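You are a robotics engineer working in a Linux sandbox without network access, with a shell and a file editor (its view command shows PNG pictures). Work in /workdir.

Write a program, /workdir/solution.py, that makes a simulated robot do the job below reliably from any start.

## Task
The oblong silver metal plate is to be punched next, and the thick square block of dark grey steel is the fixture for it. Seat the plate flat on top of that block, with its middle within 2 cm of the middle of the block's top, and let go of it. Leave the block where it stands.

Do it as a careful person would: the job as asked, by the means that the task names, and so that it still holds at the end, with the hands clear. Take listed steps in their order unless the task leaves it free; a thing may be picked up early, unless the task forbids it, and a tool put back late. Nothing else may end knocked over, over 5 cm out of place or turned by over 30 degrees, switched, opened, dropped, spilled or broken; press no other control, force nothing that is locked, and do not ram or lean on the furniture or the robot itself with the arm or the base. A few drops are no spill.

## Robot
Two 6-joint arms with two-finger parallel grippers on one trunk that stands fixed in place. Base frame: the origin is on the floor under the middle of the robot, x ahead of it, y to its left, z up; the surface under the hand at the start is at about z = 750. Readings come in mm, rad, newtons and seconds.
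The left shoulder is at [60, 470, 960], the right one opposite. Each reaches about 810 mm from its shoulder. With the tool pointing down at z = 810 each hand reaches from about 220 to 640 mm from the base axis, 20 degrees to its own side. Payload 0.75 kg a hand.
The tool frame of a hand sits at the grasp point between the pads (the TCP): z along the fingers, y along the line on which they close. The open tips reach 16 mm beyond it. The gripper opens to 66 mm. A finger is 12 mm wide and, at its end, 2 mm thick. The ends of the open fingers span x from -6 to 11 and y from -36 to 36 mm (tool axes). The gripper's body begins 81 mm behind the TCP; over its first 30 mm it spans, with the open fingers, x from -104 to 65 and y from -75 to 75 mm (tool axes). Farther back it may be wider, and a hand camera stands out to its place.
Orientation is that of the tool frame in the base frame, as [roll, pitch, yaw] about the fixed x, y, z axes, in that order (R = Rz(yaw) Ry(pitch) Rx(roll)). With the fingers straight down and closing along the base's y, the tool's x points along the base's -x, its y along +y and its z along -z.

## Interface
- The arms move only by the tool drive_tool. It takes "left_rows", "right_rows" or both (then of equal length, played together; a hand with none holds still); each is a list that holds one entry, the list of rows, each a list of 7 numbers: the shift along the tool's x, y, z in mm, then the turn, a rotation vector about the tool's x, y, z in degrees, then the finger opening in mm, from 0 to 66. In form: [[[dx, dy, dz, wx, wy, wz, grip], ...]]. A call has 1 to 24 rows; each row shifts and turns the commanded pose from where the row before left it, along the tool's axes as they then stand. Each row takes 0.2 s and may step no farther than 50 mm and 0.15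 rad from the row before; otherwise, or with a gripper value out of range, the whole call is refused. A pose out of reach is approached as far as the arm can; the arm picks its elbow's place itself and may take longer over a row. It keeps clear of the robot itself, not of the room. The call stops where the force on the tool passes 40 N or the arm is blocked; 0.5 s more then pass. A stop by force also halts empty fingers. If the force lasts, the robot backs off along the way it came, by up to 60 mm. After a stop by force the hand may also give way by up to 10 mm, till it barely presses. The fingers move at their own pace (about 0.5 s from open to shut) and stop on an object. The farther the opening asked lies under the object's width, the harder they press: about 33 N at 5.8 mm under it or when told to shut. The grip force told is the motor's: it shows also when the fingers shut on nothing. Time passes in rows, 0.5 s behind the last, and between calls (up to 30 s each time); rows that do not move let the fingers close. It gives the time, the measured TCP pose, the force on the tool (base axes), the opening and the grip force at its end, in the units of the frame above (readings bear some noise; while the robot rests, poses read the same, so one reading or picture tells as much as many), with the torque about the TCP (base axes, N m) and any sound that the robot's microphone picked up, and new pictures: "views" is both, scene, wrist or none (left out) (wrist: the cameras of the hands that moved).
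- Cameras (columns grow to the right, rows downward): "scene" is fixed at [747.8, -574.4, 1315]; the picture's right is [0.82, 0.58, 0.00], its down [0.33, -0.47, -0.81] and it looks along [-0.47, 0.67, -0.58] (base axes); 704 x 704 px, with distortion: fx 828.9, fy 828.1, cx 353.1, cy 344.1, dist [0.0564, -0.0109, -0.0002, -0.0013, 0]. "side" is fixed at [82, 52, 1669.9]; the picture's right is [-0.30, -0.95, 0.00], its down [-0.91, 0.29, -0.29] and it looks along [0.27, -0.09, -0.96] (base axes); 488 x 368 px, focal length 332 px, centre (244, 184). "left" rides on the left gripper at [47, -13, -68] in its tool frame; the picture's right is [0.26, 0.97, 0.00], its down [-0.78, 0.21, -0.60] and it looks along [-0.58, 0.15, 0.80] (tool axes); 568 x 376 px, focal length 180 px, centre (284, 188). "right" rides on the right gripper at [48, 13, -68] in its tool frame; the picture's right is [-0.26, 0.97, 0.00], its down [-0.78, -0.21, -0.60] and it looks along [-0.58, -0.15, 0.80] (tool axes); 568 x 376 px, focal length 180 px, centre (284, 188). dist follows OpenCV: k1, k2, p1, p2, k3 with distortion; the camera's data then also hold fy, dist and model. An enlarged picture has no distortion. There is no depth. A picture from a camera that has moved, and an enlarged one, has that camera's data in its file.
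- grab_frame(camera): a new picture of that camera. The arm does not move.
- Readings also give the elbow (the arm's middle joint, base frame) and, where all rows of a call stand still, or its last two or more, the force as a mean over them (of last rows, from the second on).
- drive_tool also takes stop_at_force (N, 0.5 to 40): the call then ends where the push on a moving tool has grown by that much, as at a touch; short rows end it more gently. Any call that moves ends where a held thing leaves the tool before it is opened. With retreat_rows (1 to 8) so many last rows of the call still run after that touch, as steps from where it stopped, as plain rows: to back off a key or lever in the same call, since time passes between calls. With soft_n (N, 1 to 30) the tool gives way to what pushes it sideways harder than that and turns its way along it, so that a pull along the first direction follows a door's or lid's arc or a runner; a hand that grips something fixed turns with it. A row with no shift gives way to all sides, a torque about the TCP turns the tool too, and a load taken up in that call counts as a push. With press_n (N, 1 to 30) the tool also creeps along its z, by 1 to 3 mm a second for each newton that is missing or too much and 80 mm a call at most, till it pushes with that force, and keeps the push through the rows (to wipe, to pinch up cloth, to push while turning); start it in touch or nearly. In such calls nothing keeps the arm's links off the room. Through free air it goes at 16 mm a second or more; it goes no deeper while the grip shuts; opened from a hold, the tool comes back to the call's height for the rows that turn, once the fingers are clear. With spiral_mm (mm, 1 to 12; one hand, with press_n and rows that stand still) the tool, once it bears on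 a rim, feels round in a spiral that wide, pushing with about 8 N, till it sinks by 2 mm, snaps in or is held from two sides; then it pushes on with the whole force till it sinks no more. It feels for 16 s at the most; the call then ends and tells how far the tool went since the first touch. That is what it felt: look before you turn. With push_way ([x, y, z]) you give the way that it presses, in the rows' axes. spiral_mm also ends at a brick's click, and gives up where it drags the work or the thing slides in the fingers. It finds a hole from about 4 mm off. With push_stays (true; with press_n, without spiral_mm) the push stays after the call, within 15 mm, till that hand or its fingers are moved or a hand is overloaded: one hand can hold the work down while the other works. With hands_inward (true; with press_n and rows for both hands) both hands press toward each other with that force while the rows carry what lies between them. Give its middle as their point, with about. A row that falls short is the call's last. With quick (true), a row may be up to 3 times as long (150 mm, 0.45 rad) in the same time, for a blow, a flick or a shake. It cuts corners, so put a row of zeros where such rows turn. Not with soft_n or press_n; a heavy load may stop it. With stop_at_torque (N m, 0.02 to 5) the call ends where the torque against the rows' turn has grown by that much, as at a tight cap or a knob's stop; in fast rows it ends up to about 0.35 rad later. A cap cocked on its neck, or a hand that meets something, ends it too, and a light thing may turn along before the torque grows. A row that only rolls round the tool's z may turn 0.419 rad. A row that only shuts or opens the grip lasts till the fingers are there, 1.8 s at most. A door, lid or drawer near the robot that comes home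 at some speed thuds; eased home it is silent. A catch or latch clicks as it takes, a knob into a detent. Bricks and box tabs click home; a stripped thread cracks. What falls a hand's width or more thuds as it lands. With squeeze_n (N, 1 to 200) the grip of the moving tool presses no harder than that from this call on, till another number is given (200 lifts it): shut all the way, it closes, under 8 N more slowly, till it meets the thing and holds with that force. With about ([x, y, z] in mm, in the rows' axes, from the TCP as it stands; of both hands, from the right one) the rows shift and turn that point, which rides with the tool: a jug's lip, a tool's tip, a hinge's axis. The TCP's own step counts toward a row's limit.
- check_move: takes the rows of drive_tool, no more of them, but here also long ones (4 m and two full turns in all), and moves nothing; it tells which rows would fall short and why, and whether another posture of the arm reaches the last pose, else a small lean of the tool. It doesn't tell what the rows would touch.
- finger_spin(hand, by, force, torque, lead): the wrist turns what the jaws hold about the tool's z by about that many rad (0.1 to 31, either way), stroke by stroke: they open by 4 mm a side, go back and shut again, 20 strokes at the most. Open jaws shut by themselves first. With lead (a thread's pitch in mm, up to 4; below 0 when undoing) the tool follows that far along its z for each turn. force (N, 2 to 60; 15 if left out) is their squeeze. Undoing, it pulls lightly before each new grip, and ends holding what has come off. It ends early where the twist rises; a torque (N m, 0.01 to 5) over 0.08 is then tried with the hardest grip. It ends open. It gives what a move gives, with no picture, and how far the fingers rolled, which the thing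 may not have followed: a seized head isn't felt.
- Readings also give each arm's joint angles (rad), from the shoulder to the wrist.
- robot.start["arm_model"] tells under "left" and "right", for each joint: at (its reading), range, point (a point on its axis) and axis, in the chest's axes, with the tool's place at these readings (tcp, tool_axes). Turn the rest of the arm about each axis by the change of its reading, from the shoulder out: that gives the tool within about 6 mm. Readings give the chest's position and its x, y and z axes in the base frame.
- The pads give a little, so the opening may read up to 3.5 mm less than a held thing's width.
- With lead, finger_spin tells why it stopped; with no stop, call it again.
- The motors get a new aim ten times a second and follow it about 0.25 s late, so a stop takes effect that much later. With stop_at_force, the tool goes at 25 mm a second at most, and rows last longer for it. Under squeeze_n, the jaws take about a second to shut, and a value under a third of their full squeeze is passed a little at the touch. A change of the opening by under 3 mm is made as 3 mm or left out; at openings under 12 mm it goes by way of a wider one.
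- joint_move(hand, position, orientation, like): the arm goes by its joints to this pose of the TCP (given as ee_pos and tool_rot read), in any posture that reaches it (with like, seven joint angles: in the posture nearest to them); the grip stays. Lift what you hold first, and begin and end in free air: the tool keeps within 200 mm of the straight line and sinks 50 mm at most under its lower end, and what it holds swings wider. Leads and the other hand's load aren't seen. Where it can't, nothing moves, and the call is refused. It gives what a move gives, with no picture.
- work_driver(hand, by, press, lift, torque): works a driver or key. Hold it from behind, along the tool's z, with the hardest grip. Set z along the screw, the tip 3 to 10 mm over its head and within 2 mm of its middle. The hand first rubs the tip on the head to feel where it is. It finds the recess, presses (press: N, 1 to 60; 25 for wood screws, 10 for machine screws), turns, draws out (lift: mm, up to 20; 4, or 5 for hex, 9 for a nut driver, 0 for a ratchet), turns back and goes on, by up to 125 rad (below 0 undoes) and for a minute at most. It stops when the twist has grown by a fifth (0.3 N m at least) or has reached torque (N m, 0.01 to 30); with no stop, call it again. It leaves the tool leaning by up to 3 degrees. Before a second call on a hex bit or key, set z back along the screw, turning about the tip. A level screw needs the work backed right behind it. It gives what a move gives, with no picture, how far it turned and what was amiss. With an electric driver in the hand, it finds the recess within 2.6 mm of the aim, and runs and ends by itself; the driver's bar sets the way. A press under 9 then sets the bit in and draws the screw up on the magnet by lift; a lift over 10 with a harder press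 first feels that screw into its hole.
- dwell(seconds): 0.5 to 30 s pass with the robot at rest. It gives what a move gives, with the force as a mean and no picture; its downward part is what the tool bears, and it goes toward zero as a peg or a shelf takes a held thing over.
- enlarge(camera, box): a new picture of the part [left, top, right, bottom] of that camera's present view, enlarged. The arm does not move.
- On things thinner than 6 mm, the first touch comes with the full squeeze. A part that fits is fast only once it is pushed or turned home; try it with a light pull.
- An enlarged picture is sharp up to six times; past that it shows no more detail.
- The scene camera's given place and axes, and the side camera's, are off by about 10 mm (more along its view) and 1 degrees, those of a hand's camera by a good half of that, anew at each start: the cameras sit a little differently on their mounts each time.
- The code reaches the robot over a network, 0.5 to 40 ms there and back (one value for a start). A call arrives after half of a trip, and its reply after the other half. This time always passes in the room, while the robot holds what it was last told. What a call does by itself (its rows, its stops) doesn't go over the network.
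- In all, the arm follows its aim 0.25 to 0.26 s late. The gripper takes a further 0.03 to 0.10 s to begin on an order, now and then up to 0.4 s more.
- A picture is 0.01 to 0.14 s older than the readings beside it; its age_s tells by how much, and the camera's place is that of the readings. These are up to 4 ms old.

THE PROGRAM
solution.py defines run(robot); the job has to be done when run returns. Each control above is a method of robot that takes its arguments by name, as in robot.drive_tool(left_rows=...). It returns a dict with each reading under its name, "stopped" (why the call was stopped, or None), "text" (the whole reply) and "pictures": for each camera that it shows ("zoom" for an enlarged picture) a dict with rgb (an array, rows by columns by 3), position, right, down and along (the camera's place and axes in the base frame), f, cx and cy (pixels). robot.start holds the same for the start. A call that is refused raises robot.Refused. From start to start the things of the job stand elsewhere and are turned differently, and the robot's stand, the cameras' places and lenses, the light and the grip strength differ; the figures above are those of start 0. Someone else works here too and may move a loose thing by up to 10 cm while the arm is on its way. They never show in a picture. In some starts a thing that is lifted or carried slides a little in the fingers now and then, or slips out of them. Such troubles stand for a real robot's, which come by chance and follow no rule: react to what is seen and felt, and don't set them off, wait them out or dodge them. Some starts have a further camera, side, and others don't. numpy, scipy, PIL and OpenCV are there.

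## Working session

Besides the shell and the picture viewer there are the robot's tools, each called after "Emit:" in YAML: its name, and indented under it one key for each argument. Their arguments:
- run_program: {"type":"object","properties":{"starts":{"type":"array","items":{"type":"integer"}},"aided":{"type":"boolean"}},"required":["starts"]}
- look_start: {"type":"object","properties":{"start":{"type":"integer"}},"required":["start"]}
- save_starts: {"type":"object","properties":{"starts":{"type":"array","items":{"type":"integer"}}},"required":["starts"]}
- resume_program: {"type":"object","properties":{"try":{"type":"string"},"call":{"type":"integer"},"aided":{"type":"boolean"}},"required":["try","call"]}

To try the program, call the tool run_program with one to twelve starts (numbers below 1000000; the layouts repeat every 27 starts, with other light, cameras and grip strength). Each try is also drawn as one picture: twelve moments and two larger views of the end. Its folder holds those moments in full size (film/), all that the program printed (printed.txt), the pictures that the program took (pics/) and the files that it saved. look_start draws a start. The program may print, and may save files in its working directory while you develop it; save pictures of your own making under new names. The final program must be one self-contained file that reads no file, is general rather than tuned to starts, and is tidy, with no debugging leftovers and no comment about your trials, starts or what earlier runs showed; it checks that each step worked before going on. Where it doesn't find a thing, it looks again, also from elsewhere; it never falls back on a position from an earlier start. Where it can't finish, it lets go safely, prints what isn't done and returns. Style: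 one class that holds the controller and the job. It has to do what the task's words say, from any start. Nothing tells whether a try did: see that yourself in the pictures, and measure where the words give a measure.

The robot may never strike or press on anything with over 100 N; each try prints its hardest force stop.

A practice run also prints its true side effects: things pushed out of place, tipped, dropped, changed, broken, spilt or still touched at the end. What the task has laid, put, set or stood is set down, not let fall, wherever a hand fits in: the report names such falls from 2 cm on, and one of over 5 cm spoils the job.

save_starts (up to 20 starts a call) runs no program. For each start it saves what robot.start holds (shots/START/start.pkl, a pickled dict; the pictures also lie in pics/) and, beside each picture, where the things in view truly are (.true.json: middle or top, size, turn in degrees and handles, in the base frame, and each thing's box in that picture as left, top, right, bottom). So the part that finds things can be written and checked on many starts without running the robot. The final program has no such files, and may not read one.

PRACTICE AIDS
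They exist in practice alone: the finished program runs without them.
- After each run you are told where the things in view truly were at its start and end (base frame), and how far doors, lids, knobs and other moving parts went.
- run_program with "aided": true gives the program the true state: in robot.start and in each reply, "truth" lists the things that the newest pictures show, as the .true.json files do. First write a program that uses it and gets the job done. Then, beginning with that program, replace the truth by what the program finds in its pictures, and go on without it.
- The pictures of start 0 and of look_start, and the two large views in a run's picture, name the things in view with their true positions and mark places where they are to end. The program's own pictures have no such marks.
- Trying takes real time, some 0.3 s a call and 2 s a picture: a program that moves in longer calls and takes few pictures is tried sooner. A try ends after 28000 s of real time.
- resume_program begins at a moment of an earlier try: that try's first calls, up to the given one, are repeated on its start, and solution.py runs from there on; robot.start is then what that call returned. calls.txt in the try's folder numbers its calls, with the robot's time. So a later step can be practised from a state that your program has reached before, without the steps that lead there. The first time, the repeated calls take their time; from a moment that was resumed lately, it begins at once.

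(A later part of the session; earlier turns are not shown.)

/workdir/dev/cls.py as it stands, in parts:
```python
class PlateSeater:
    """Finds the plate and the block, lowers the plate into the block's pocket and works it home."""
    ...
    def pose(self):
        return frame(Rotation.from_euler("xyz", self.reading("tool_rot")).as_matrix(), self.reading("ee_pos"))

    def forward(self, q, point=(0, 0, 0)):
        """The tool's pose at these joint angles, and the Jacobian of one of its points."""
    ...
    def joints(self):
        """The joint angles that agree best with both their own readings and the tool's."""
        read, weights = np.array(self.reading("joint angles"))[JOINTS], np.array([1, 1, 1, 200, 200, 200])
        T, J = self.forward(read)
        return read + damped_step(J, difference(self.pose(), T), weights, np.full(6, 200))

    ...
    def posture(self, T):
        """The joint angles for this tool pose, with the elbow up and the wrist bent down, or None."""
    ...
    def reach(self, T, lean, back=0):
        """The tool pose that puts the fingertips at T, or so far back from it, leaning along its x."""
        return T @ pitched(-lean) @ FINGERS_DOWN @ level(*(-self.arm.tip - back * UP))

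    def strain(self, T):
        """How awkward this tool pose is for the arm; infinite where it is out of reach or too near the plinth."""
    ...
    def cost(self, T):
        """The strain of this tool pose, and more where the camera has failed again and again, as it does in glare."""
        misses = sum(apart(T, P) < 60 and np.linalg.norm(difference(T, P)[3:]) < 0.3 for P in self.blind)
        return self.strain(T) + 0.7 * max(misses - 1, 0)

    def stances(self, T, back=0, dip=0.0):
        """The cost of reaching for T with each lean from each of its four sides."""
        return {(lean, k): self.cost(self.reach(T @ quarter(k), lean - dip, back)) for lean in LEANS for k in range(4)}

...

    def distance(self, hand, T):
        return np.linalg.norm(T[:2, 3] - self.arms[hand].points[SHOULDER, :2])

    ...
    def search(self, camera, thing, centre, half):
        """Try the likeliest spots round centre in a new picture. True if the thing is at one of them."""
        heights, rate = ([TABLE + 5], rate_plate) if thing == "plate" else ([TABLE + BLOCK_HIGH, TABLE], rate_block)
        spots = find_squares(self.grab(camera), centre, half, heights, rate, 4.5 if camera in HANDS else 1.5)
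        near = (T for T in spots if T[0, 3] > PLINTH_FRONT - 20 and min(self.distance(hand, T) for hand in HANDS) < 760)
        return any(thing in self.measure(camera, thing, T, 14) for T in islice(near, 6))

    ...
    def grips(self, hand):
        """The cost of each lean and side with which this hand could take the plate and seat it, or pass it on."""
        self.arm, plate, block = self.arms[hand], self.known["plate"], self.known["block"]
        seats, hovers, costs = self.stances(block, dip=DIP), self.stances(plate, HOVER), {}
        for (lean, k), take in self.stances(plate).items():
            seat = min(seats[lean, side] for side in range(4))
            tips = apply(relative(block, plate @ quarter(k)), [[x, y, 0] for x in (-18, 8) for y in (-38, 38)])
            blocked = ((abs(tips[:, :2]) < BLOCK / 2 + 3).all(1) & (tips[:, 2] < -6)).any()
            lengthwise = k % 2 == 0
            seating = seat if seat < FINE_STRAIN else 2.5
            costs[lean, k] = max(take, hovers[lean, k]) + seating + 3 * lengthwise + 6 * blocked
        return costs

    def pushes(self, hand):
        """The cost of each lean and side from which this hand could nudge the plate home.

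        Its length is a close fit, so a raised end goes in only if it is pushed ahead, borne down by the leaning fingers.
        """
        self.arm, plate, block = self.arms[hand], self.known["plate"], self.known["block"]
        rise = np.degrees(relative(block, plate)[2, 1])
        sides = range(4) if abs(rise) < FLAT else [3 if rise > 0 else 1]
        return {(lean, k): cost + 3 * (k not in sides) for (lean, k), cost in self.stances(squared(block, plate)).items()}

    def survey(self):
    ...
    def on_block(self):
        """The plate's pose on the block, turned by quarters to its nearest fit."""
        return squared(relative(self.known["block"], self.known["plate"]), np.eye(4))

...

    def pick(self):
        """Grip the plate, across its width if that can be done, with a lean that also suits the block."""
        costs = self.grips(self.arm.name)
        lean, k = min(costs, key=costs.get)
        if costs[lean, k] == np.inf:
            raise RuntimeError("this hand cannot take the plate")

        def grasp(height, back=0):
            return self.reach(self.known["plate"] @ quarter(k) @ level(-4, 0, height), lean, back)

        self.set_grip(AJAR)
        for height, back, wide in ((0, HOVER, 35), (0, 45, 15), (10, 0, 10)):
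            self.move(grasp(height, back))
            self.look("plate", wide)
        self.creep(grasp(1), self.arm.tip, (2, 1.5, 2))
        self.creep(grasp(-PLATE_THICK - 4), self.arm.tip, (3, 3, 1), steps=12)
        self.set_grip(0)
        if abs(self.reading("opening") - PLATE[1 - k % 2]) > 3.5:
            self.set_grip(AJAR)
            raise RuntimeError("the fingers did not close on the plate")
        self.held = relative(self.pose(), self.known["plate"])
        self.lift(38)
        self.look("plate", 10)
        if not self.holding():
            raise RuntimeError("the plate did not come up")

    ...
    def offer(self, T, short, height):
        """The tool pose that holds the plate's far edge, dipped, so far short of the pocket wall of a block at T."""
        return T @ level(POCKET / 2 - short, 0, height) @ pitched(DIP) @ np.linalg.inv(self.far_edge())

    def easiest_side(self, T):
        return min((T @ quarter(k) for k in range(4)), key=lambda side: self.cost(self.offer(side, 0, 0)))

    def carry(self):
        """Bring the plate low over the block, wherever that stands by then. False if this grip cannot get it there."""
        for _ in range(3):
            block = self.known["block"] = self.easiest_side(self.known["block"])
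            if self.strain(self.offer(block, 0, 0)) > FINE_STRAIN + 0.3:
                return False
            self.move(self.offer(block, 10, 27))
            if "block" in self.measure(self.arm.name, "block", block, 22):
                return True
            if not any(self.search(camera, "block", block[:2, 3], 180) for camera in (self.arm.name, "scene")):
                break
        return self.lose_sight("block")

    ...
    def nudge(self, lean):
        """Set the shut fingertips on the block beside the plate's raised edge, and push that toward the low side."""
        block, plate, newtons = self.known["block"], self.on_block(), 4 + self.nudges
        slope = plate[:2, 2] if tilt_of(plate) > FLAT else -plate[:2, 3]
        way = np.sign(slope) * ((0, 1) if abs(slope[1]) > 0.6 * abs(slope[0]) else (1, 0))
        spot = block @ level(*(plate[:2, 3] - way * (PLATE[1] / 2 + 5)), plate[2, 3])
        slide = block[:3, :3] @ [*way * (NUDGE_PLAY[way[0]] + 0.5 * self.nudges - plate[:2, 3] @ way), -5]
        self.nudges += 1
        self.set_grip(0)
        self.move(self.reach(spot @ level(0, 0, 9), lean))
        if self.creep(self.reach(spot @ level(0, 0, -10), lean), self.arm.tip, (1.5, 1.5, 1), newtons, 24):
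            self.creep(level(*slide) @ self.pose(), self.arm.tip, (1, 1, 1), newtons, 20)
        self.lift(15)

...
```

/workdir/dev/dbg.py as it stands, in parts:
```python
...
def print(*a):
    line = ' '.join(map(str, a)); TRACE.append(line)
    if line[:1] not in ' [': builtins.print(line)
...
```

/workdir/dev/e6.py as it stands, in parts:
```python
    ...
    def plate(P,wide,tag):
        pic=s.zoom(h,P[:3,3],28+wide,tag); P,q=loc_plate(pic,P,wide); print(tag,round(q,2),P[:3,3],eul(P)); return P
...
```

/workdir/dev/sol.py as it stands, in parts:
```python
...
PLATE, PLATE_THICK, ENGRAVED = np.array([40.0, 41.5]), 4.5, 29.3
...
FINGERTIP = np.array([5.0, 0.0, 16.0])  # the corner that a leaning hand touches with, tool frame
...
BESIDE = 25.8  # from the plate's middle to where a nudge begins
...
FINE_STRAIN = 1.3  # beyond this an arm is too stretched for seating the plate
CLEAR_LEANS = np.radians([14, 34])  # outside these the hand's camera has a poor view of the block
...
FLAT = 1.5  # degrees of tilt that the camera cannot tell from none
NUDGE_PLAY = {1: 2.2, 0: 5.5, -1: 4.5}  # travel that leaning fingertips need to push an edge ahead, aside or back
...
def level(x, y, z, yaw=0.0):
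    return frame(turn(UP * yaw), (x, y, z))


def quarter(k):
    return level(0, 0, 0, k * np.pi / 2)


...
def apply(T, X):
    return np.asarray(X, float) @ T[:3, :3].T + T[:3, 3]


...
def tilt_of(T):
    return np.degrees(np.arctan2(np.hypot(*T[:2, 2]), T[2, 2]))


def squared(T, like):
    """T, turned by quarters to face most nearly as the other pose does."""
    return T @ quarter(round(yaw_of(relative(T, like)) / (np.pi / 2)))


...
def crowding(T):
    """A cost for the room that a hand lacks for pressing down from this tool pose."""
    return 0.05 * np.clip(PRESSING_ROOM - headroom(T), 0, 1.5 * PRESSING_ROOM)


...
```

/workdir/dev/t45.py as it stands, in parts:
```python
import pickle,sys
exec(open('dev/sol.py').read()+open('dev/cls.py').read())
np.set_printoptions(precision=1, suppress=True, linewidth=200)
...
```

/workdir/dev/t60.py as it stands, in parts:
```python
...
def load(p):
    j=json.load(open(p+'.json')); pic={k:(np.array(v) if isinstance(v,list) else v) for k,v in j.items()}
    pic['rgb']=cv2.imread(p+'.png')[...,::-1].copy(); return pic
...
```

```bash
cd /workdir && python3 - <<'E'
def sub(path, pairs):
    s=open(path).read()
    for a,b in pairs:
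        assert s.count(a)==1, a
        s=s.replace(a,b)
    open(path,'w').write(s)
sub('dev/cls.py',[
("""    def distance(self, hand, T):
""",'''    def hindrance(self, T):
        """The cost of the plinth being in the way of a nudge along the x axis of a block at T."""
        return crowding(self.reach(T @ level(-BESIDE, 0, 0), CLEAR_LEANS[0]))

    def distance(self, hand, T):
'''),
("""            seat = min(seats[lean, side] for side in range(4))
""","""            seat = min(seats[lean, side] + self.hindrance(block @ quarter(side)) for side in range(4))
"""),
("""        return {(lean, k): cost + 3 * (k not in sides) for (lean, k), cost in self.stances(squared(block, plate)).items()}
""","""        looks, touches = (self.stances(squared(T, plate)) for T in (block, self.raised_edge()[0]))
        return {(lean, k): max(looks[lean, k], min(touches[lean, k], 6)) + 3 * (k not in sides) for lean, k in looks}
"""),
("""    def pick(self):
""",'''    def raised_edge(self):
        """The spot beside the plate's raised edge, and the way from there to the low side in the block's axes."""
        T = self.on_block()
        slope = T[:2, 2] if tilt_of(T) > FLAT else -T[:2, 3]
        way = np.sign(slope) * ((0, 1) if abs(slope[1]) > 0.6 * abs(slope[0]) else (1, 0))
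        return self.known["block"] @ level(*(T[:2, 3] - BESIDE * way), T[2, 3]), way

    def pick(self):
'''),
("""        return min((T @ quarter(k) for k in range(4)), key=lambda side: self.cost(self.offer(side, 0, 0)))
""","""        sides = [T @ quarter(k) for k in range(4)]
        return min(sides, key=lambda side: self.cost(self.offer(side, 0, 0)) + self.hindrance(side))
"""),
("            if self.strain(self.offer(block, 0, 0)) > FINE_STRAIN + 0.3:","            if self.strain(self.offer(block, 0, 0)) + self.hindrance(block) > FINE_STRAIN + 0.3:"),
("""        block, plate, newtons = self.known["block"], self.on_block(), 4 + self.nudges
        slope = plate[:2, 2] if tilt_of(plate) > FLAT else -plate[:2, 3]
        way = np.sign(slope) * ((0, 1) if abs(slope[1]) > 0.6 * abs(slope[0]) else (1, 0))
        spot = block @ level(*(plate[:2, 3] - way * (PLATE[1] / 2 + 5)), plate[2, 3])
        slide = block[:3, :3] @ [*way * (NUDGE_PLAY[way[0]] + 0.5 * self.nudges - plate[:2, 3] @ way), -5]
""","""        (spot, way), newtons = self.raised_edge(), 4 + self.nudges
        travel = NUDGE_PLAY[way[0]] + 0.5 * self.nudges - self.on_block()[:2, 3] @ way
        slide = spot[:3, :3] @ [*way * travel, -5]
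"""),
])
E
cat dev/sol.py dev/cls.py dev/dbg.py > solution.py
```

```text
(no output)
```

Emit:
run_program:
  starts: [116,123,108]
  aided: true

```text
start 116: the program ran to its end; ended at 229 s after 208 calls; force stops 0; side effects: none; picture: runs/048_start116/film.png
truly, at the start (base frame, mm): oblong blank backup plate middle [583.0, -48.0, 753.0], turned 143.0 degrees; punching block seat top [244.0, 152.0, 767.0], turned -117.0 degrees; touchscreen wallet side button middle [481.0, -107.0, 757.0], slid to -0.0 (shut 0.0, open 0.0); black touchscreen wallet middle [516.0, -137.0, 756.0], turned -169.0 degrees; steel punching block middle [244.0, 152.0, 760.0], turned 153.0 degrees; orange opening pick middle [527.0, -104.0, 751.0], turned 176.0 degrees; red display wedge middle [444.0, 15.0, 759.0], turned 180.0 degrees; clear usb dongle middle [558.0, -77.0, 755.0], turned 68.0 degrees; round power plug middle [509.0, -235.0, 755.0], turned 90.0 degrees; laminated guide board middle [507.0, 330.0, 752.0], turned 180.0 degrees; handwritten note card middle [595.0, -129.0, 751.0], turned -176.0 degrees; wallet on key middle [669.0, -129.0, 766.0], slid to -0.0 (shut 0.0, open 1.0); wallet ok key middle [670.0, -139.0, 766.0], slid to -0.0 (shut 0.0, open 1.0); wallet down key middle [670.0, -150.0, 766.0], slid to -0.0 (shut 0.0, open 1.0); wallet f key middle [680.0, -128.0, 766.0], slid to -0.0 (shut 0.0, open 1.0); wallet delete key middle [680.0, -139.0, 766.0], slid to -0.0 (shut 0.0, open 1.0)
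truly, at the end (base frame, mm): oblong blank backup plate middle [244.0, 152.0, 770.0], turned -117.0 degrees; punching block seat top [244.0, 152.0, 767.0], turned -117.0 degrees; chip card reader middle [500.0, -516.0, 771.0], turned 180.0 degrees; white charging plug middle [511.0, -435.0, 754.0], turned 90.0 degrees; rubber stamp middle [460.0, -630.0, 790.0], turned -90.0 degrees; automatic centre punch middle [533.0, 595.0, 758.0], turned 180.0 degrees; laminated guide board middle [507.0, 330.0, 752.0], turned 180.0 degrees; spray bottle trigger middle [210.0, -738.0, 975.0], turned to -0.0 degrees (shut 0.0, open 20.0); teal chip card middle [620.0, -530.0, 753.0], turned 180.0 degrees; blue card tray middle [620.0, -530.0, 756.0], turned 180.0 degrees; white charging lead middle [622.0, -390.0, 753.0]; grey plate tray middle [640.0, 535.0, 757.0], turned 180.0 degrees; grey node computer middle [637.0, 342.0, 772.0], turned 178.0 degrees; round power plug middle [509.0, -235.0, 755.0], turned 90.0 degrees; spare washer middle [609.0, 634.0, 754.0], turned -95.0 degrees; spare washer middle [609.0, 666.0, 754.0], turned -146.0 degrees
truly, parts that move: touchscreen wallet side button slides from 0 (shut) to 0 (open) mm: -0 at the start, -0 to -0 on the way, -0 at the end; wallet on key slides from 0 (shut) to 1 (open) mm: -0 at the start, -0 to -0 on the way, -0 at the end; wallet ok key slides from 0 (shut) to 1 (open) mm: -0 at the start, -0 to -0 on the way, -0 at the end; wallet down key slides from 0 (shut) to 1 (open) mm: -0 at the start, -0 to -0 on the way, -0 at the end; wallet f key slides from 0 (shut) to 1 (open) mm: -0 at the start, -0 to -0 on the way, -0 at the end; wallet delete key slides from 0 (shut) to 1 (open) mm: -0 at the start, -0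 to -0 on the way, -0 at the end; cased miner reset button slides from 0 (shut) to 1 (open) mm: -0 at the start, -0 to -0 on the way, -0 at the end; cased miner page button slides from 0 (shut) to 1 (open) mm: -0 at the start, -0 to -0 on the way, -0 at the end
Setback: the arm was stopped: stopped in row 1 (right hand): the held thing left the tool; the commanded pose is now the measured one.
The plate is seated in the block.
calls 208 time 228.6

start 123: the program ran to its end; ended at 138 s after 150 calls; force stops 0; side effects: none; picture: runs/048_start123/film.png
truly, at the start (base frame, mm): oblong blank backup plate middle [583.0, -98.0, 753.0], turned 143.0 degrees; punching block seat top [242.0, 86.0, 767.0], turned 37.0 degrees; steel punching block middle [242.0, 86.0, 760.0], turned -53.0 degrees; red display wedge middle [444.0, -35.0, 759.0], turned -180.0 degrees; laminated guide board middle [507.0, 280.0, 752.0], turned 180.0 degrees; touchscreen wallet side button middle [481.0, -157.0, 757.0], slid to -0.0 (shut 0.0, open 0.0); cased miner middle [640.0, 38.0, 772.0], turned -165.0 degrees; cased miner fan middle [661.0, 45.0, 784.0], turned to 0.0 degrees (shut 0.0, open 360.0); black touchscreen wallet middle [516.0, -187.0, 756.0], turned -169.0 degrees; orange opening pick middle [527.0, -154.0, 751.0], turned 176.0 degrees; grey node computer middle [637.0, 293.0, 772.0], turned 178.0 degrees; clear usb dongle middle [558.0, -127.0, 755.0], turned 69.0 degrees; round power plug middle [510.0, -285.0, 755.0], turned 90.0 degrees; black computer lid middle [717.0, 181.0, 774.0], turned -180.0 degrees; black mini computer middle [717.0, 181.0, 762.0], turned -180.0 degrees; handwritten note card middle [595.0, -179.0, 751.0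], turned -176.0 degrees
truly, at the end (base frame, mm): oblong blank backup plate middle [240.0, 85.0, 770.0], turned -143.0 degrees; punching block seat top [241.0, 85.0, 767.0], turned 37.0 degrees; centre punch tip middle [473.0, 545.0, 758.0], slid to -0.0 (shut 0.0, open 12.0); white charging plug middle [511.0, -485.0, 754.0], turned 90.0 degrees; chip card reader middle [500.0, -566.0, 771.0], turned -180.0 degrees; automatic centre punch middle [533.0, 545.0, 758.0], turned 180.0 degrees; rubber stamp middle [460.0, -680.0, 790.0], turned -90.0 degrees; round power plug middle [510.0, -285.0, 755.0], turned 90.0 degrees; laminated guide board middle [507.0, 280.0, 752.0], turned 180.0 degrees; white charging lead middle [622.0, -439.0, 753.0]; grey plate tray middle [640.0, 485.0, 757.0], turned 180.0 degrees; teal chip card middle [620.0, -580.0, 753.0], turned 180.0 degrees; blue card tray middle [620.0, -580.0, 756.0], turned -180.0 degrees; microfibre cloth middle [316.0, 719.0, 753.0], its own corners [[145.0, 883.0, 753.0], [154.0, 559.0, 754.0], [477.0, 562.0, 754.0], [468.0, 885.0, 755.0]], 100% lying open; round power lead middle [622.0, -331.0, 753.0]; yellow washer tray middle [640.0, 600.0, 757.0], turned -180.0 degrees
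truly, parts that move: touchscreen wallet side button slides from 0 (shut) to 0 (open) mm: -0 at the start, -0 to -0 on the way, -0 at the end; cased miner fan turns from 0 (shut) to 360 (open) degrees: 0 at the start, 0 to 0 on the way, 0 at the end; centre punch tip slides from 0 (shut) to 12 (open) mm: -0 at the start, -0 to -0 on the way, -0 at the end; wallet on key slides from 0 (shut) to 1 (open) mm: -0 at the start, -0 to -0 on the way, -0 at the end; wallet ok key slides from 0 (shut) to 1 (open) mm: -0 at the start, -0 to -0 on the way, -0 at the end; wallet down key slides from 0 (shut) to 1 (open) mm: -0 at the start, -0 to -0 on the way, -0 at the end; wallet f key slides from 0 (shut) to 1 (open) mm: -0 at the start, -0 to -0 on the way, -0 at the end; wallet delete key slides from 0 (shut) to 1 (open) mm: -0 at the start, -0 to -0 on the way, -0 at the end
The plate is seated in the block.
calls 150 time 138.1

start 108: the program ran to its end; ended at 111 s after 113 calls; force stops 0; side effects: none; picture: runs/048_start108/film.png
truly, at the start (base frame, mm): oblong blank backup plate middle [583.0, -148.0, 753.0], turned 143.0 degrees; punching block seat top [259.0, 98.0, 767.0], turned -58.0 degrees; steel punching block middle [259.0, 98.0, 760.0], turned -148.0 degrees; red display wedge middle [444.0, -85.0, 759.0], turned 180.0 degrees; touchscreen wallet side button middle [481.0, -207.0, 757.0], slid to -0.0 (shut 0.0, open 0.0); laminated guide board middle [507.0, 230.0, 752.0], turned 180.0 degrees; black touchscreen wallet middle [516.0, -237.0, 756.0], turned -169.0 degrees; orange opening pick middle [527.0, -204.0, 751.0], turned 176.0 degrees; cased miner reset button middle [606.0, -50.0, 778.0], slid to -0.0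 (shut 0.0, open 1.0); clear usb dongle middle [558.0, -177.0, 755.0], turned 68.0 degrees; cased miner page button middle [623.0, -45.0, 778.0], slid to -0.0 (shut 0.0, open 1.0); round power plug middle [509.0, -335.0, 755.0], turned 90.0 degrees; cased miner middle [640.0, -12.0, 772.0], turned -165.0 degrees; cased miner fan middle [661.0, -6.0, 784.0], turned to 0.0 degrees (shut 0.0, open 360.0); grey node computer middle [637.0, 242.0, 772.0], turned 178.0 degrees; handwritten note card middle [595.0, -229.0, 751.0], turned -176.0 degrees
truly, at the end (base frame, mm): oblong blank backup plate middle [259.0, 100.0, 770.0], turned -148.0 degrees; punching block seat top [259.0, 100.0, 767.0], turned -58.0 degrees; white charging plug middle [511.0, -535.0, 754.0], turned 90.0 degrees; automatic centre punch middle [533.0, 495.0, 758.0], turned 180.0 degrees; chip card reader middle [500.0, -616.0, 771.0], turned 180.0 degrees; round power plug middle [509.0, -335.0, 755.0], turned 90.0 degrees; microfibre cloth middle [316.0, 669.0, 753.0], its own corners [[145.0, 833.0, 753.0], [154.0, 509.0, 754.0], [477.0, 512.0, 754.0], [468.0, 835.0, 755.0]], 100% lying open; white charging lead middle [622.0, -490.0, 753.0]; spare washer middle [609.0, 534.0, 754.0], turned -95.0 degrees; rubber stamp middle [460.0, -730.0, 790.0], turned -90.0 degrees; spare washer middle [609.0, 566.0, 754.0], turned -146.0 degrees; round power lead middle [622.0, -381.0, 753.0]; grey plate tray middle [640.0, 435.0, 757.0], turned 180.0 degrees; spare washer middle [640.0, 534.0, 754.0], turned -112.0 degrees; black touchscreen wallet middle [516.0, -237.0, 756.0], turned -169.0 degrees; yellow washer tray middle [640.0, 550.0, 757.0], turned 180.0 degrees
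truly, parts that move: touchscreen wallet side button slides from 0 (shut) to 0 (open) mm: -0 at the start, -0 to -0 on the way, -0 at the end; cased miner reset button slides from 0 (shut) to 1 (open) mm: -0 at the start, -0 to -0 on the way, -0 at the end; cased miner page button slides from 0 (shut) to 1 (open) mm: -0 at the start, -0 to -0 on the way, -0 at the end; cased miner fan turns from 0 (shut) to 360 (open) degrees: 0 at the start, 0 to 0 on the way, 0 at the end; signer select button slides from 0 (shut) to 0 (open) mm: -0 at the start, -0 to -0 on the way, -0 at the end; wallet on key slides from 0 (shut) to 1 (open) mm: -0 at the start, -0 to -0 on the way, -0 at the end; wallet ok key slides from 0 (shut) to 1 (open) mm: -0 at the start, -0 to -0 on the way, -0 at the end; wallet f key slides from 0 (shut) to 1 (open) mm: -0 at the start, -0 to -0 on the way, -0 at the end
The plate is seated in the block.
calls 113 time 111.3
```

```bash
cd /workdir && cat dev/sol.py dev/cls.py > solution.py; for d in runs/048_*; do echo $d; grep -E "^\[|Setback|creep 2[0-9]" $d/trace.txt | cut -c1-60 | tr '\n' ';' | sed 's/ == / /g'; echo; sed -n '/== lower/,$p' $d/trace.txt | grep -E "see#" | tail -3 | cut -c1-200; done
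```

```text
runs/048_start108
[0 0s] locate plate right;[2 0s] locate block right;[5 10s] inspect block right;[8 14s] inspect plate right;[11 19s] pick right;[41 44s] carry right;[43 49s] lower right;[79 77s] work_home right;[110 103s] withdraw right;
  see#77 right block B [246.6 104.6 774.5] [122.8   0.7  -0.7] rel [-0.8  0.2  4.4] [ 0.3  6.  -0.4] tip [-3.2  0.4 -3.1] TRUE [259.0, 97.0, 772.0] -148.0 6 B [259.0, 98.0] -148.0
  see#82 right block B [247.  104.8 773.8] [122.6  -0.   -0.9] rel [-0.8 -0.1  3.4] [0.5 4.  0.3] TRUE [259.0, 97.0, 771.0] -148.0 4 B [259.0, 98.0] -148.0
  see#110 right block B [246.9 107.1 773.7] [123.   -0.1  -0.8] rel [ 0.1 -0.9  2.2] [0.1 0.5 0.2] TRUE [259.0, 100.0, 770.0] -148.0 0 B [259.0, 100.0] -148.0
runs/048_start116
[0 0s] locate plate right;[2 0s] locate block right;[12 14s] inspect block right;[15 18s] inspect plate right;[18 23s] pick right;Setback: the arm was stopped: stopped in row 1 (right hand):;[50 53s] inspect block right;[53 59s] inspect plate right;[56 64s] pick right;[92 95s] carry right;[92 95s] set_aside right;  creep 24 True left [ -0.7  -1.2 -19.8] [-0.3  0.2  0. ] F ;[127 137s] inspect block left;[130 142s] inspect plate left;[134 148s] pick left;[160 174s] carry left;[163 184s] lower left;[181 197s] work_home left;[205 218s] withdraw left;
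  see#179 left block B [239.6 141.9 768.9] [152.2   2.6   2.3] rel [-1.2 -0.   3.3] [-0.3  4.  -0.2] tip [-2.7 -0.4 -0.9] TRUE [245.0, 151.0, 771.0] -117.0 4 B [244.0, 152.0] 153.0
  see#184 left block B [240.7 140.1 769.5] [151.9   2.9   2. ] rel [-1.1 -0.   3. ] [0.1 3.7 0.1] TRUE [245.0, 151.0, 771.0] -117.0 4 B [244.0, 152.0] 153.0
  see#205 left block B [240.7 140.2 769.2] [151.9   3.    2.1] rel [0.3 0.4 1.6] [0. 0. 0.] TRUE [244.0, 152.0, 770.0] -117.0 0 B [244.0, 152.0] 153.0
runs/048_start123
[0 0s] locate plate right;[2 0s] locate block right;[5 10s] inspect block right;[8 14s] inspect plate right;[11 19s] pick right;[39 42s] carry right;[41 46s] lower right;[74 70s] work_home right;[147 130s] withdraw right;
  see#77 right block B [241.9  89.8 763.6] [124.6  -1.6   0.8] rel [-0.6 -0.2  3.5] [0.7 4.  0.3] TRUE [242.0, 85.0, 771.0] -143.0 3 B [242.0, 86.0] -53.0
  see#108 right block B [242.7  89.9 764.3] [124.7  -1.3   0.6] rel [ 0.3 -1.2  3.1] [-0.1  0.2 -3.1] TRUE [243.0, 87.0, 771.0] -143.0 4 B [242.0, 86.0] -53.0
  see#147 right block B [241.6  89.5 764.3] [124.7  -1.6   0.8] rel [0.2 0.8 2.1] [-0.   0.4  0.3] TRUE [240.0, 85.0, 770.0] -143.0 0 B [241.0, 85.0] -53.0
```

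```bash
cd /workdir && cp dev/sol.py dev/sol_v048.py && cp dev/cls.py dev/cls_v048.py && cat > dev/probe_lean.py <<'E'


import re
def run(robot):
    s = PlateSeater(robot); s.arm = s.arms['left']
    for deg in (-75, -65, -60, -55, -50, -45, -40, -35, 0, 45, 55, 60, 65, 70, 75, 80):
        res = []
        for heading in range(0, 360, 30):
            for place in ((60, 130), (80, 200)):
                P = s.reach(level(*place, 825 + 80, np.radians(heading)), np.radians(deg))
                q = s.posture(P)
                if q is None or s.posture(level(0, 0, -80) @ P) is None or len(res) >= 2: continue
                if (apply(P, [(0, 0, -130), (-104, 0, -81), (65, 0, -81)])[:, 0] > 170).any(): continue
                q0 = s.joints()
                poses = [s.pose()] + [level(0, 0, 40) @ s.forward(q0 + (q - q0) * f)[0] for f in (0.33, 0.66, 1)] + [level(0, 0, -4 * i) @ P for i in range(2, 23)]
                rows = [[*D[:3, 3].tolist(), *Rotation.from_matrix(D[:3, :3]).as_rotvec(degrees=True).tolist(), 66] for D in map(relative, poses, poses[1:])]
                try: t = robot.check_move(left_rows=[rows])['text']
                except robot.Refused as e: t = 'REF'
                m = re.search(r"fall short: row (\d+).*?\(row \d+: ([^;]*);", t)
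                if m and 'body' in m.group(2) and int(m.group(1)) > 3: res.append((heading, round(apply(poses[int(m.group(1))], FINGERTIP)[2] - 825)))
        print(deg, res)
E
cat dev/sol.py dev/cls.py dev/probe_lean.py > solution.py
```

```text
(no output)
```

Emit:
run_program:
  starts: [116]
  aided: true

```text
start 116: the program ran to its end; ended at 3 s after 90 calls; force stops 0; side effects: none; picture: runs/049_start116/film.png
truly, at the start (base frame, mm): oblong blank backup plate middle [583.0, -48.0, 753.0], turned 143.0 degrees; punching block seat top [244.0, 152.0, 767.0], turned -117.0 degrees; touchscreen wallet side button middle [481.0, -107.0, 757.0], slid to -0.0 (shut 0.0, open 0.0); black touchscreen wallet middle [516.0, -137.0, 756.0], turned -169.0 degrees; steel punching block middle [244.0, 152.0, 760.0], turned 153.0 degrees; orange opening pick middle [527.0, -104.0, 751.0], turned 176.0 degrees; red display wedge middle [444.0, 15.0, 759.0], turned 180.0 degrees; clear usb dongle middle [558.0, -77.0, 755.0], turned 68.0 degrees; round power plug middle [509.0, -235.0, 755.0], turned 90.0 degrees; laminated guide board middle [507.0, 330.0, 752.0], turned 180.0 degrees; handwritten note card middle [595.0, -129.0, 751.0], turned -176.0 degrees; wallet on key middle [669.0, -129.0, 766.0], slid to -0.0 (shut 0.0, open 1.0); wallet ok key middle [670.0, -139.0, 766.0], slid to -0.0 (shut 0.0, open 1.0); wallet down key middle [670.0, -150.0, 766.0], slid to -0.0 (shut 0.0, open 1.0); wallet f key middle [680.0, -128.0, 766.0], slid to -0.0 (shut 0.0, open 1.0); wallet delete key middle [680.0, -139.0, 766.0], slid to -0.0 (shut 0.0, open 1.0)
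truly, at the end (base frame, mm): oblong blank backup plate middle [583.0, -48.0, 753.0], turned 143.0 degrees; punching block seat top [244.0, 152.0, 767.0], turned -117.0 degrees; touchscreen wallet side button middle [481.0, -107.0, 757.0], slid to -0.0 (shut 0.0, open 0.0); black touchscreen wallet middle [516.0, -137.0, 756.0], turned -169.0 degrees; steel punching block middle [244.0, 152.0, 760.0], turned 153.0 degrees; orange opening pick middle [527.0, -104.0, 751.0], turned 176.0 degrees; red display wedge middle [444.0, 15.0, 759.0], turned 180.0 degrees; clear usb dongle middle [558.0, -77.0, 755.0], turned 68.0 degrees; round power plug middle [509.0, -235.0, 755.0], turned 90.0 degrees; laminated guide board middle [507.0, 330.0, 752.0], turned 180.0 degrees; handwritten note card middle [595.0, -129.0, 751.0], turned -176.0 degrees; wallet on key middle [669.0, -129.0, 766.0], slid to -0.0 (shut 0.0, open 1.0); wallet ok key middle [670.0, -139.0, 766.0], slid to -0.0 (shut 0.0, open 1.0); wallet down key middle [670.0, -150.0, 766.0], slid to -0.0 (shut 0.0, open 1.0); wallet f key middle [680.0, -128.0, 766.0], slid to -0.0 (shut 0.0, open 1.0); wallet delete key middle [680.0, -139.0, 766.0], slid to -0.0 (shut 0.0, open 1.0)
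truly, parts that move: touchscreen wallet side button slides from 0 (shut) to 0 (open) mm: -0 at the start, -0 to -0 on the way, -0 at the end; wallet on key slides from 0 (shut) to 1 (open) mm: -0 at the start, -0 to -0 on the way, -0 at the end; wallet ok key slides from 0 (shut) to 1 (open) mm: -0 at the start, -0 to -0 on the way, -0 at the end; wallet down key slides from 0 (shut) to 1 (open) mm: -0 at the start, -0 to -0 on the way, -0 at the end; wallet f key slides from 0 (shut) to 1 (open) mm: -0 at the start, -0 to -0 on the way, -0 at the end; wallet delete key slides from 0 (shut) to 1 (open) mm: -0 at the start, -0 to -0 on the way, -0 at the end
-75 [(240, 72)]
-65 [(240, 56), (270, 52)]
-60 [(240, 40), (240, 44)]
-55 [(210, 72), (240, 28)]
-50 [(210, 16), (210, 68)]
-45 [(210, 8), (210, 8)]
-40 [(60, 12), (210, 8)]
-35 [(60, 8), (60, 8)]
0 [(0, 4), (30, 4)]
45 [(30, 4), (30, 8)]
55 [(30, 8), (60, 8)]
60 [(60, 8), (60, 8)]
65 [(60, 16), (120, 16)]
70 [(60, 24), (120, 24)]
75 []
80 []
```

```bash
cd /workdir && cat dev/sol.py dev/cls.py > solution.py; cat > dev/t65.py <<'E'
import pickle,glob,sys,types,numpy as np
sys.path.insert(0,'/workdir')
import solution as S
st=pickle.load(open(sorted(glob.glob('/workdir/shots/*/start.pkl'))[0],'rb'))
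s=S.PlateSeater(types.SimpleNamespace(start=st)); s.arm=s.arms['left']
for x,y in ((320,100),(350,0),(420,-50)):
  print(x,y,'bearing',round(np.degrees(np.arctan2(y-470,x-60))))
  for deg,z in ((-60,783),(-35,752),(45,752),(70,783)):
    line=f'  {deg:4d}: '
    for h in range(-180,180,30):
        q=s.posture(s.reach(S.level(x,y,z,np.radians(h)),np.radians(deg)))
        line+=f'{h}:'+('-' if q is None else f'{q[2]:.1f},{q[3]:.1f},{q[4]:.1f},{q[5]:.1f}')+'  '
    print(line)
E
python3 dev/t65.py
```

```text
320 100 bearing -55
   -60: -180:2.0,-1.5,1.0,-0.6  -150:1.5,-1.0,1.4,-0.7  -120:0.9,-0.7,1.8,-0.7  -90:-  -60:-  -30:-  0:-  30:1.3,0.9,1.5,0.7  60:1.8,1.3,1.1,0.6  90:-  120:-  150:-  
   -35: -180:1.9,-1.0,0.7,-1.0  -150:1.6,-0.7,1.0,-0.9  -120:1.3,-0.5,1.4,-0.7  -90:1.0,-0.3,1.7,-0.4  -60:0.8,-0.0,1.8,-0.1  -30:0.9,0.2,1.8,0.3  0:1.2,0.4,1.5,0.6  30:1.5,0.6,1.2,0.9  60:1.8,0.9,0.8,1.0  90:2.1,1.4,0.4,1.0  120:-  150:-  
    45: -180:1.0,0.5,1.7,-2.5  -150:1.4,0.7,1.3,-2.4  -120:1.8,1.1,0.9,-2.3  -90:-  -60:-  -30:-  0:1.9,-1.3,0.8,2.3  30:1.6,-0.8,1.2,2.3  60:1.2,-0.6,1.6,2.4  90:-  120:-  150:-  
    70: -180:-  -150:1.3,1.0,1.7,-2.4  -120:1.8,1.4,1.3,-2.6  -90:-  -60:-  -30:-  0:1.9,-1.6,1.2,2.7  30:1.5,-1.1,1.5,2.5  60:-  90:-  120:-  150:-  
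350 0 bearing -58
   -60: -180:1.5,-1.3,1.1,-0.9  -150:-  -120:-  -90:-  -60:-  -30:-  0:-  30:-  60:1.4,1.3,1.1,0.9  90:-  120:-  150:-  
   -35: -180:1.4,-0.8,0.8,-1.4  -150:0.9,-0.6,1.3,-1.2  -120:-  -90:-  -60:-  -30:-  0:-  30:0.9,0.6,1.4,1.1  60:1.4,0.8,0.9,1.3  90:1.7,1.0,0.5,1.6  120:-  150:1.7,-1.0,0.4,-1.6  
    45: -180:-  -150:-  -120:1.4,1.0,1.0,-2.0  -90:1.7,1.5,0.5,-2.1  -60:-  -30:1.8,-1.6,0.4,2.1  0:1.4,-1.0,0.9,2.0  30:0.9,-0.8,1.4,2.0  60:-  90:-  120:-  150:-  
    70: -180:-  -150:-  -120:1.4,1.4,1.2,-2.3  -90:-  -60:-  -30:-  0:1.5,-1.5,1.2,2.4  30:-  60:-  90:-  120:-  150:-  
420 -50 bearing -55
   -60: -180:1.0,-1.2,1.1,-1.2  -150:-  -120:-  -90:-  -60:-  -30:-  0:-  30:-  60:-  90:-  120:-  150:-  
   -35: -180:0.9,-0.7,1.0,-1.7  -150:-  -120:-  -90:-  -60:-  -30:-  0:-  30:-  60:-  90:1.2,0.7,0.7,1.9  120:1.4,0.2,0.3,2.9  150:1.3,-0.7,0.5,-2.1  
    45: -180:-  -150:-  -120:-  -90:1.3,1.1,0.6,-1.6  -60:-  -30:1.4,-1.2,0.4,1.6  0:0.9,-0.9,1.0,1.7  30:-  60:-  90:-  120:-  150:-  
    70: -180:-  -150:-  -120:-  -90:-  -60:-  -30:-  0:1.0,-1.4,1.1,2.1  30:-  60:-  90:-  120:-  150:-  
```

```bash
cd /workdir; ls; ls dev | head -100; wc -l dev/sol.py dev/cls.py solution.py
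```

```text
__pycache__
dev
pics
runs
shots
solution.py
start0
base.py
blockcand0.pkl
blockcand1.pkl
blockcases0.pkl
blockcases1.pkl
blockreg.pkl
cls.py
cls_v011.py
cls_v029.py
cls_v038.py
cls_v042.py
cls_v044.py
cls_v048.py
collect.py
ctl.py
dbg.py
e1.py
e2.py
e3.py
e4.py
e5.py
e6.py
ends.png
ends.py
final_v1.py
final_v2.py
head.py
kin.py
last.sh
list.py
m1.png
m2.png
meas.py
meas2.py
mkresume.py
mm.py
mont.py
platecases.pkl
plinth.pkl
probe_lean.py
probe_plinth.py
showlog.py
sol.py
sol_half.py
sol_v011.py
sol_v029.py
sol_v038.py
sol_v042.py
sol_v044.py
sol_v048.py
solution_016.py
t1.py
t10.py
t11.py
t12.py
t13.py
t14.py
t15.py
t2.py
t20.py
t21.py
t22.py
t23.py
t24.py
t25.py
t26.py
t27.py
t28.py
t3.py
t30.py
t31.py
t32.py
t33.py
t34.py
t4.py
t40.py
t41.py
t42.py
t43.py
t44.py
t45.py
t46.py
t47.py
t48.py
t49.py
t5.py
t50.py
t51.py
t52.py
t53.py
t54.py
t6.py
t60.py
t61.py
t62.py
t63.py
t64.py
t65.py
t7.py
t8.py
  413 dev/sol.py
  501 dev/cls.py
  914 solution.py
 1828 total
```

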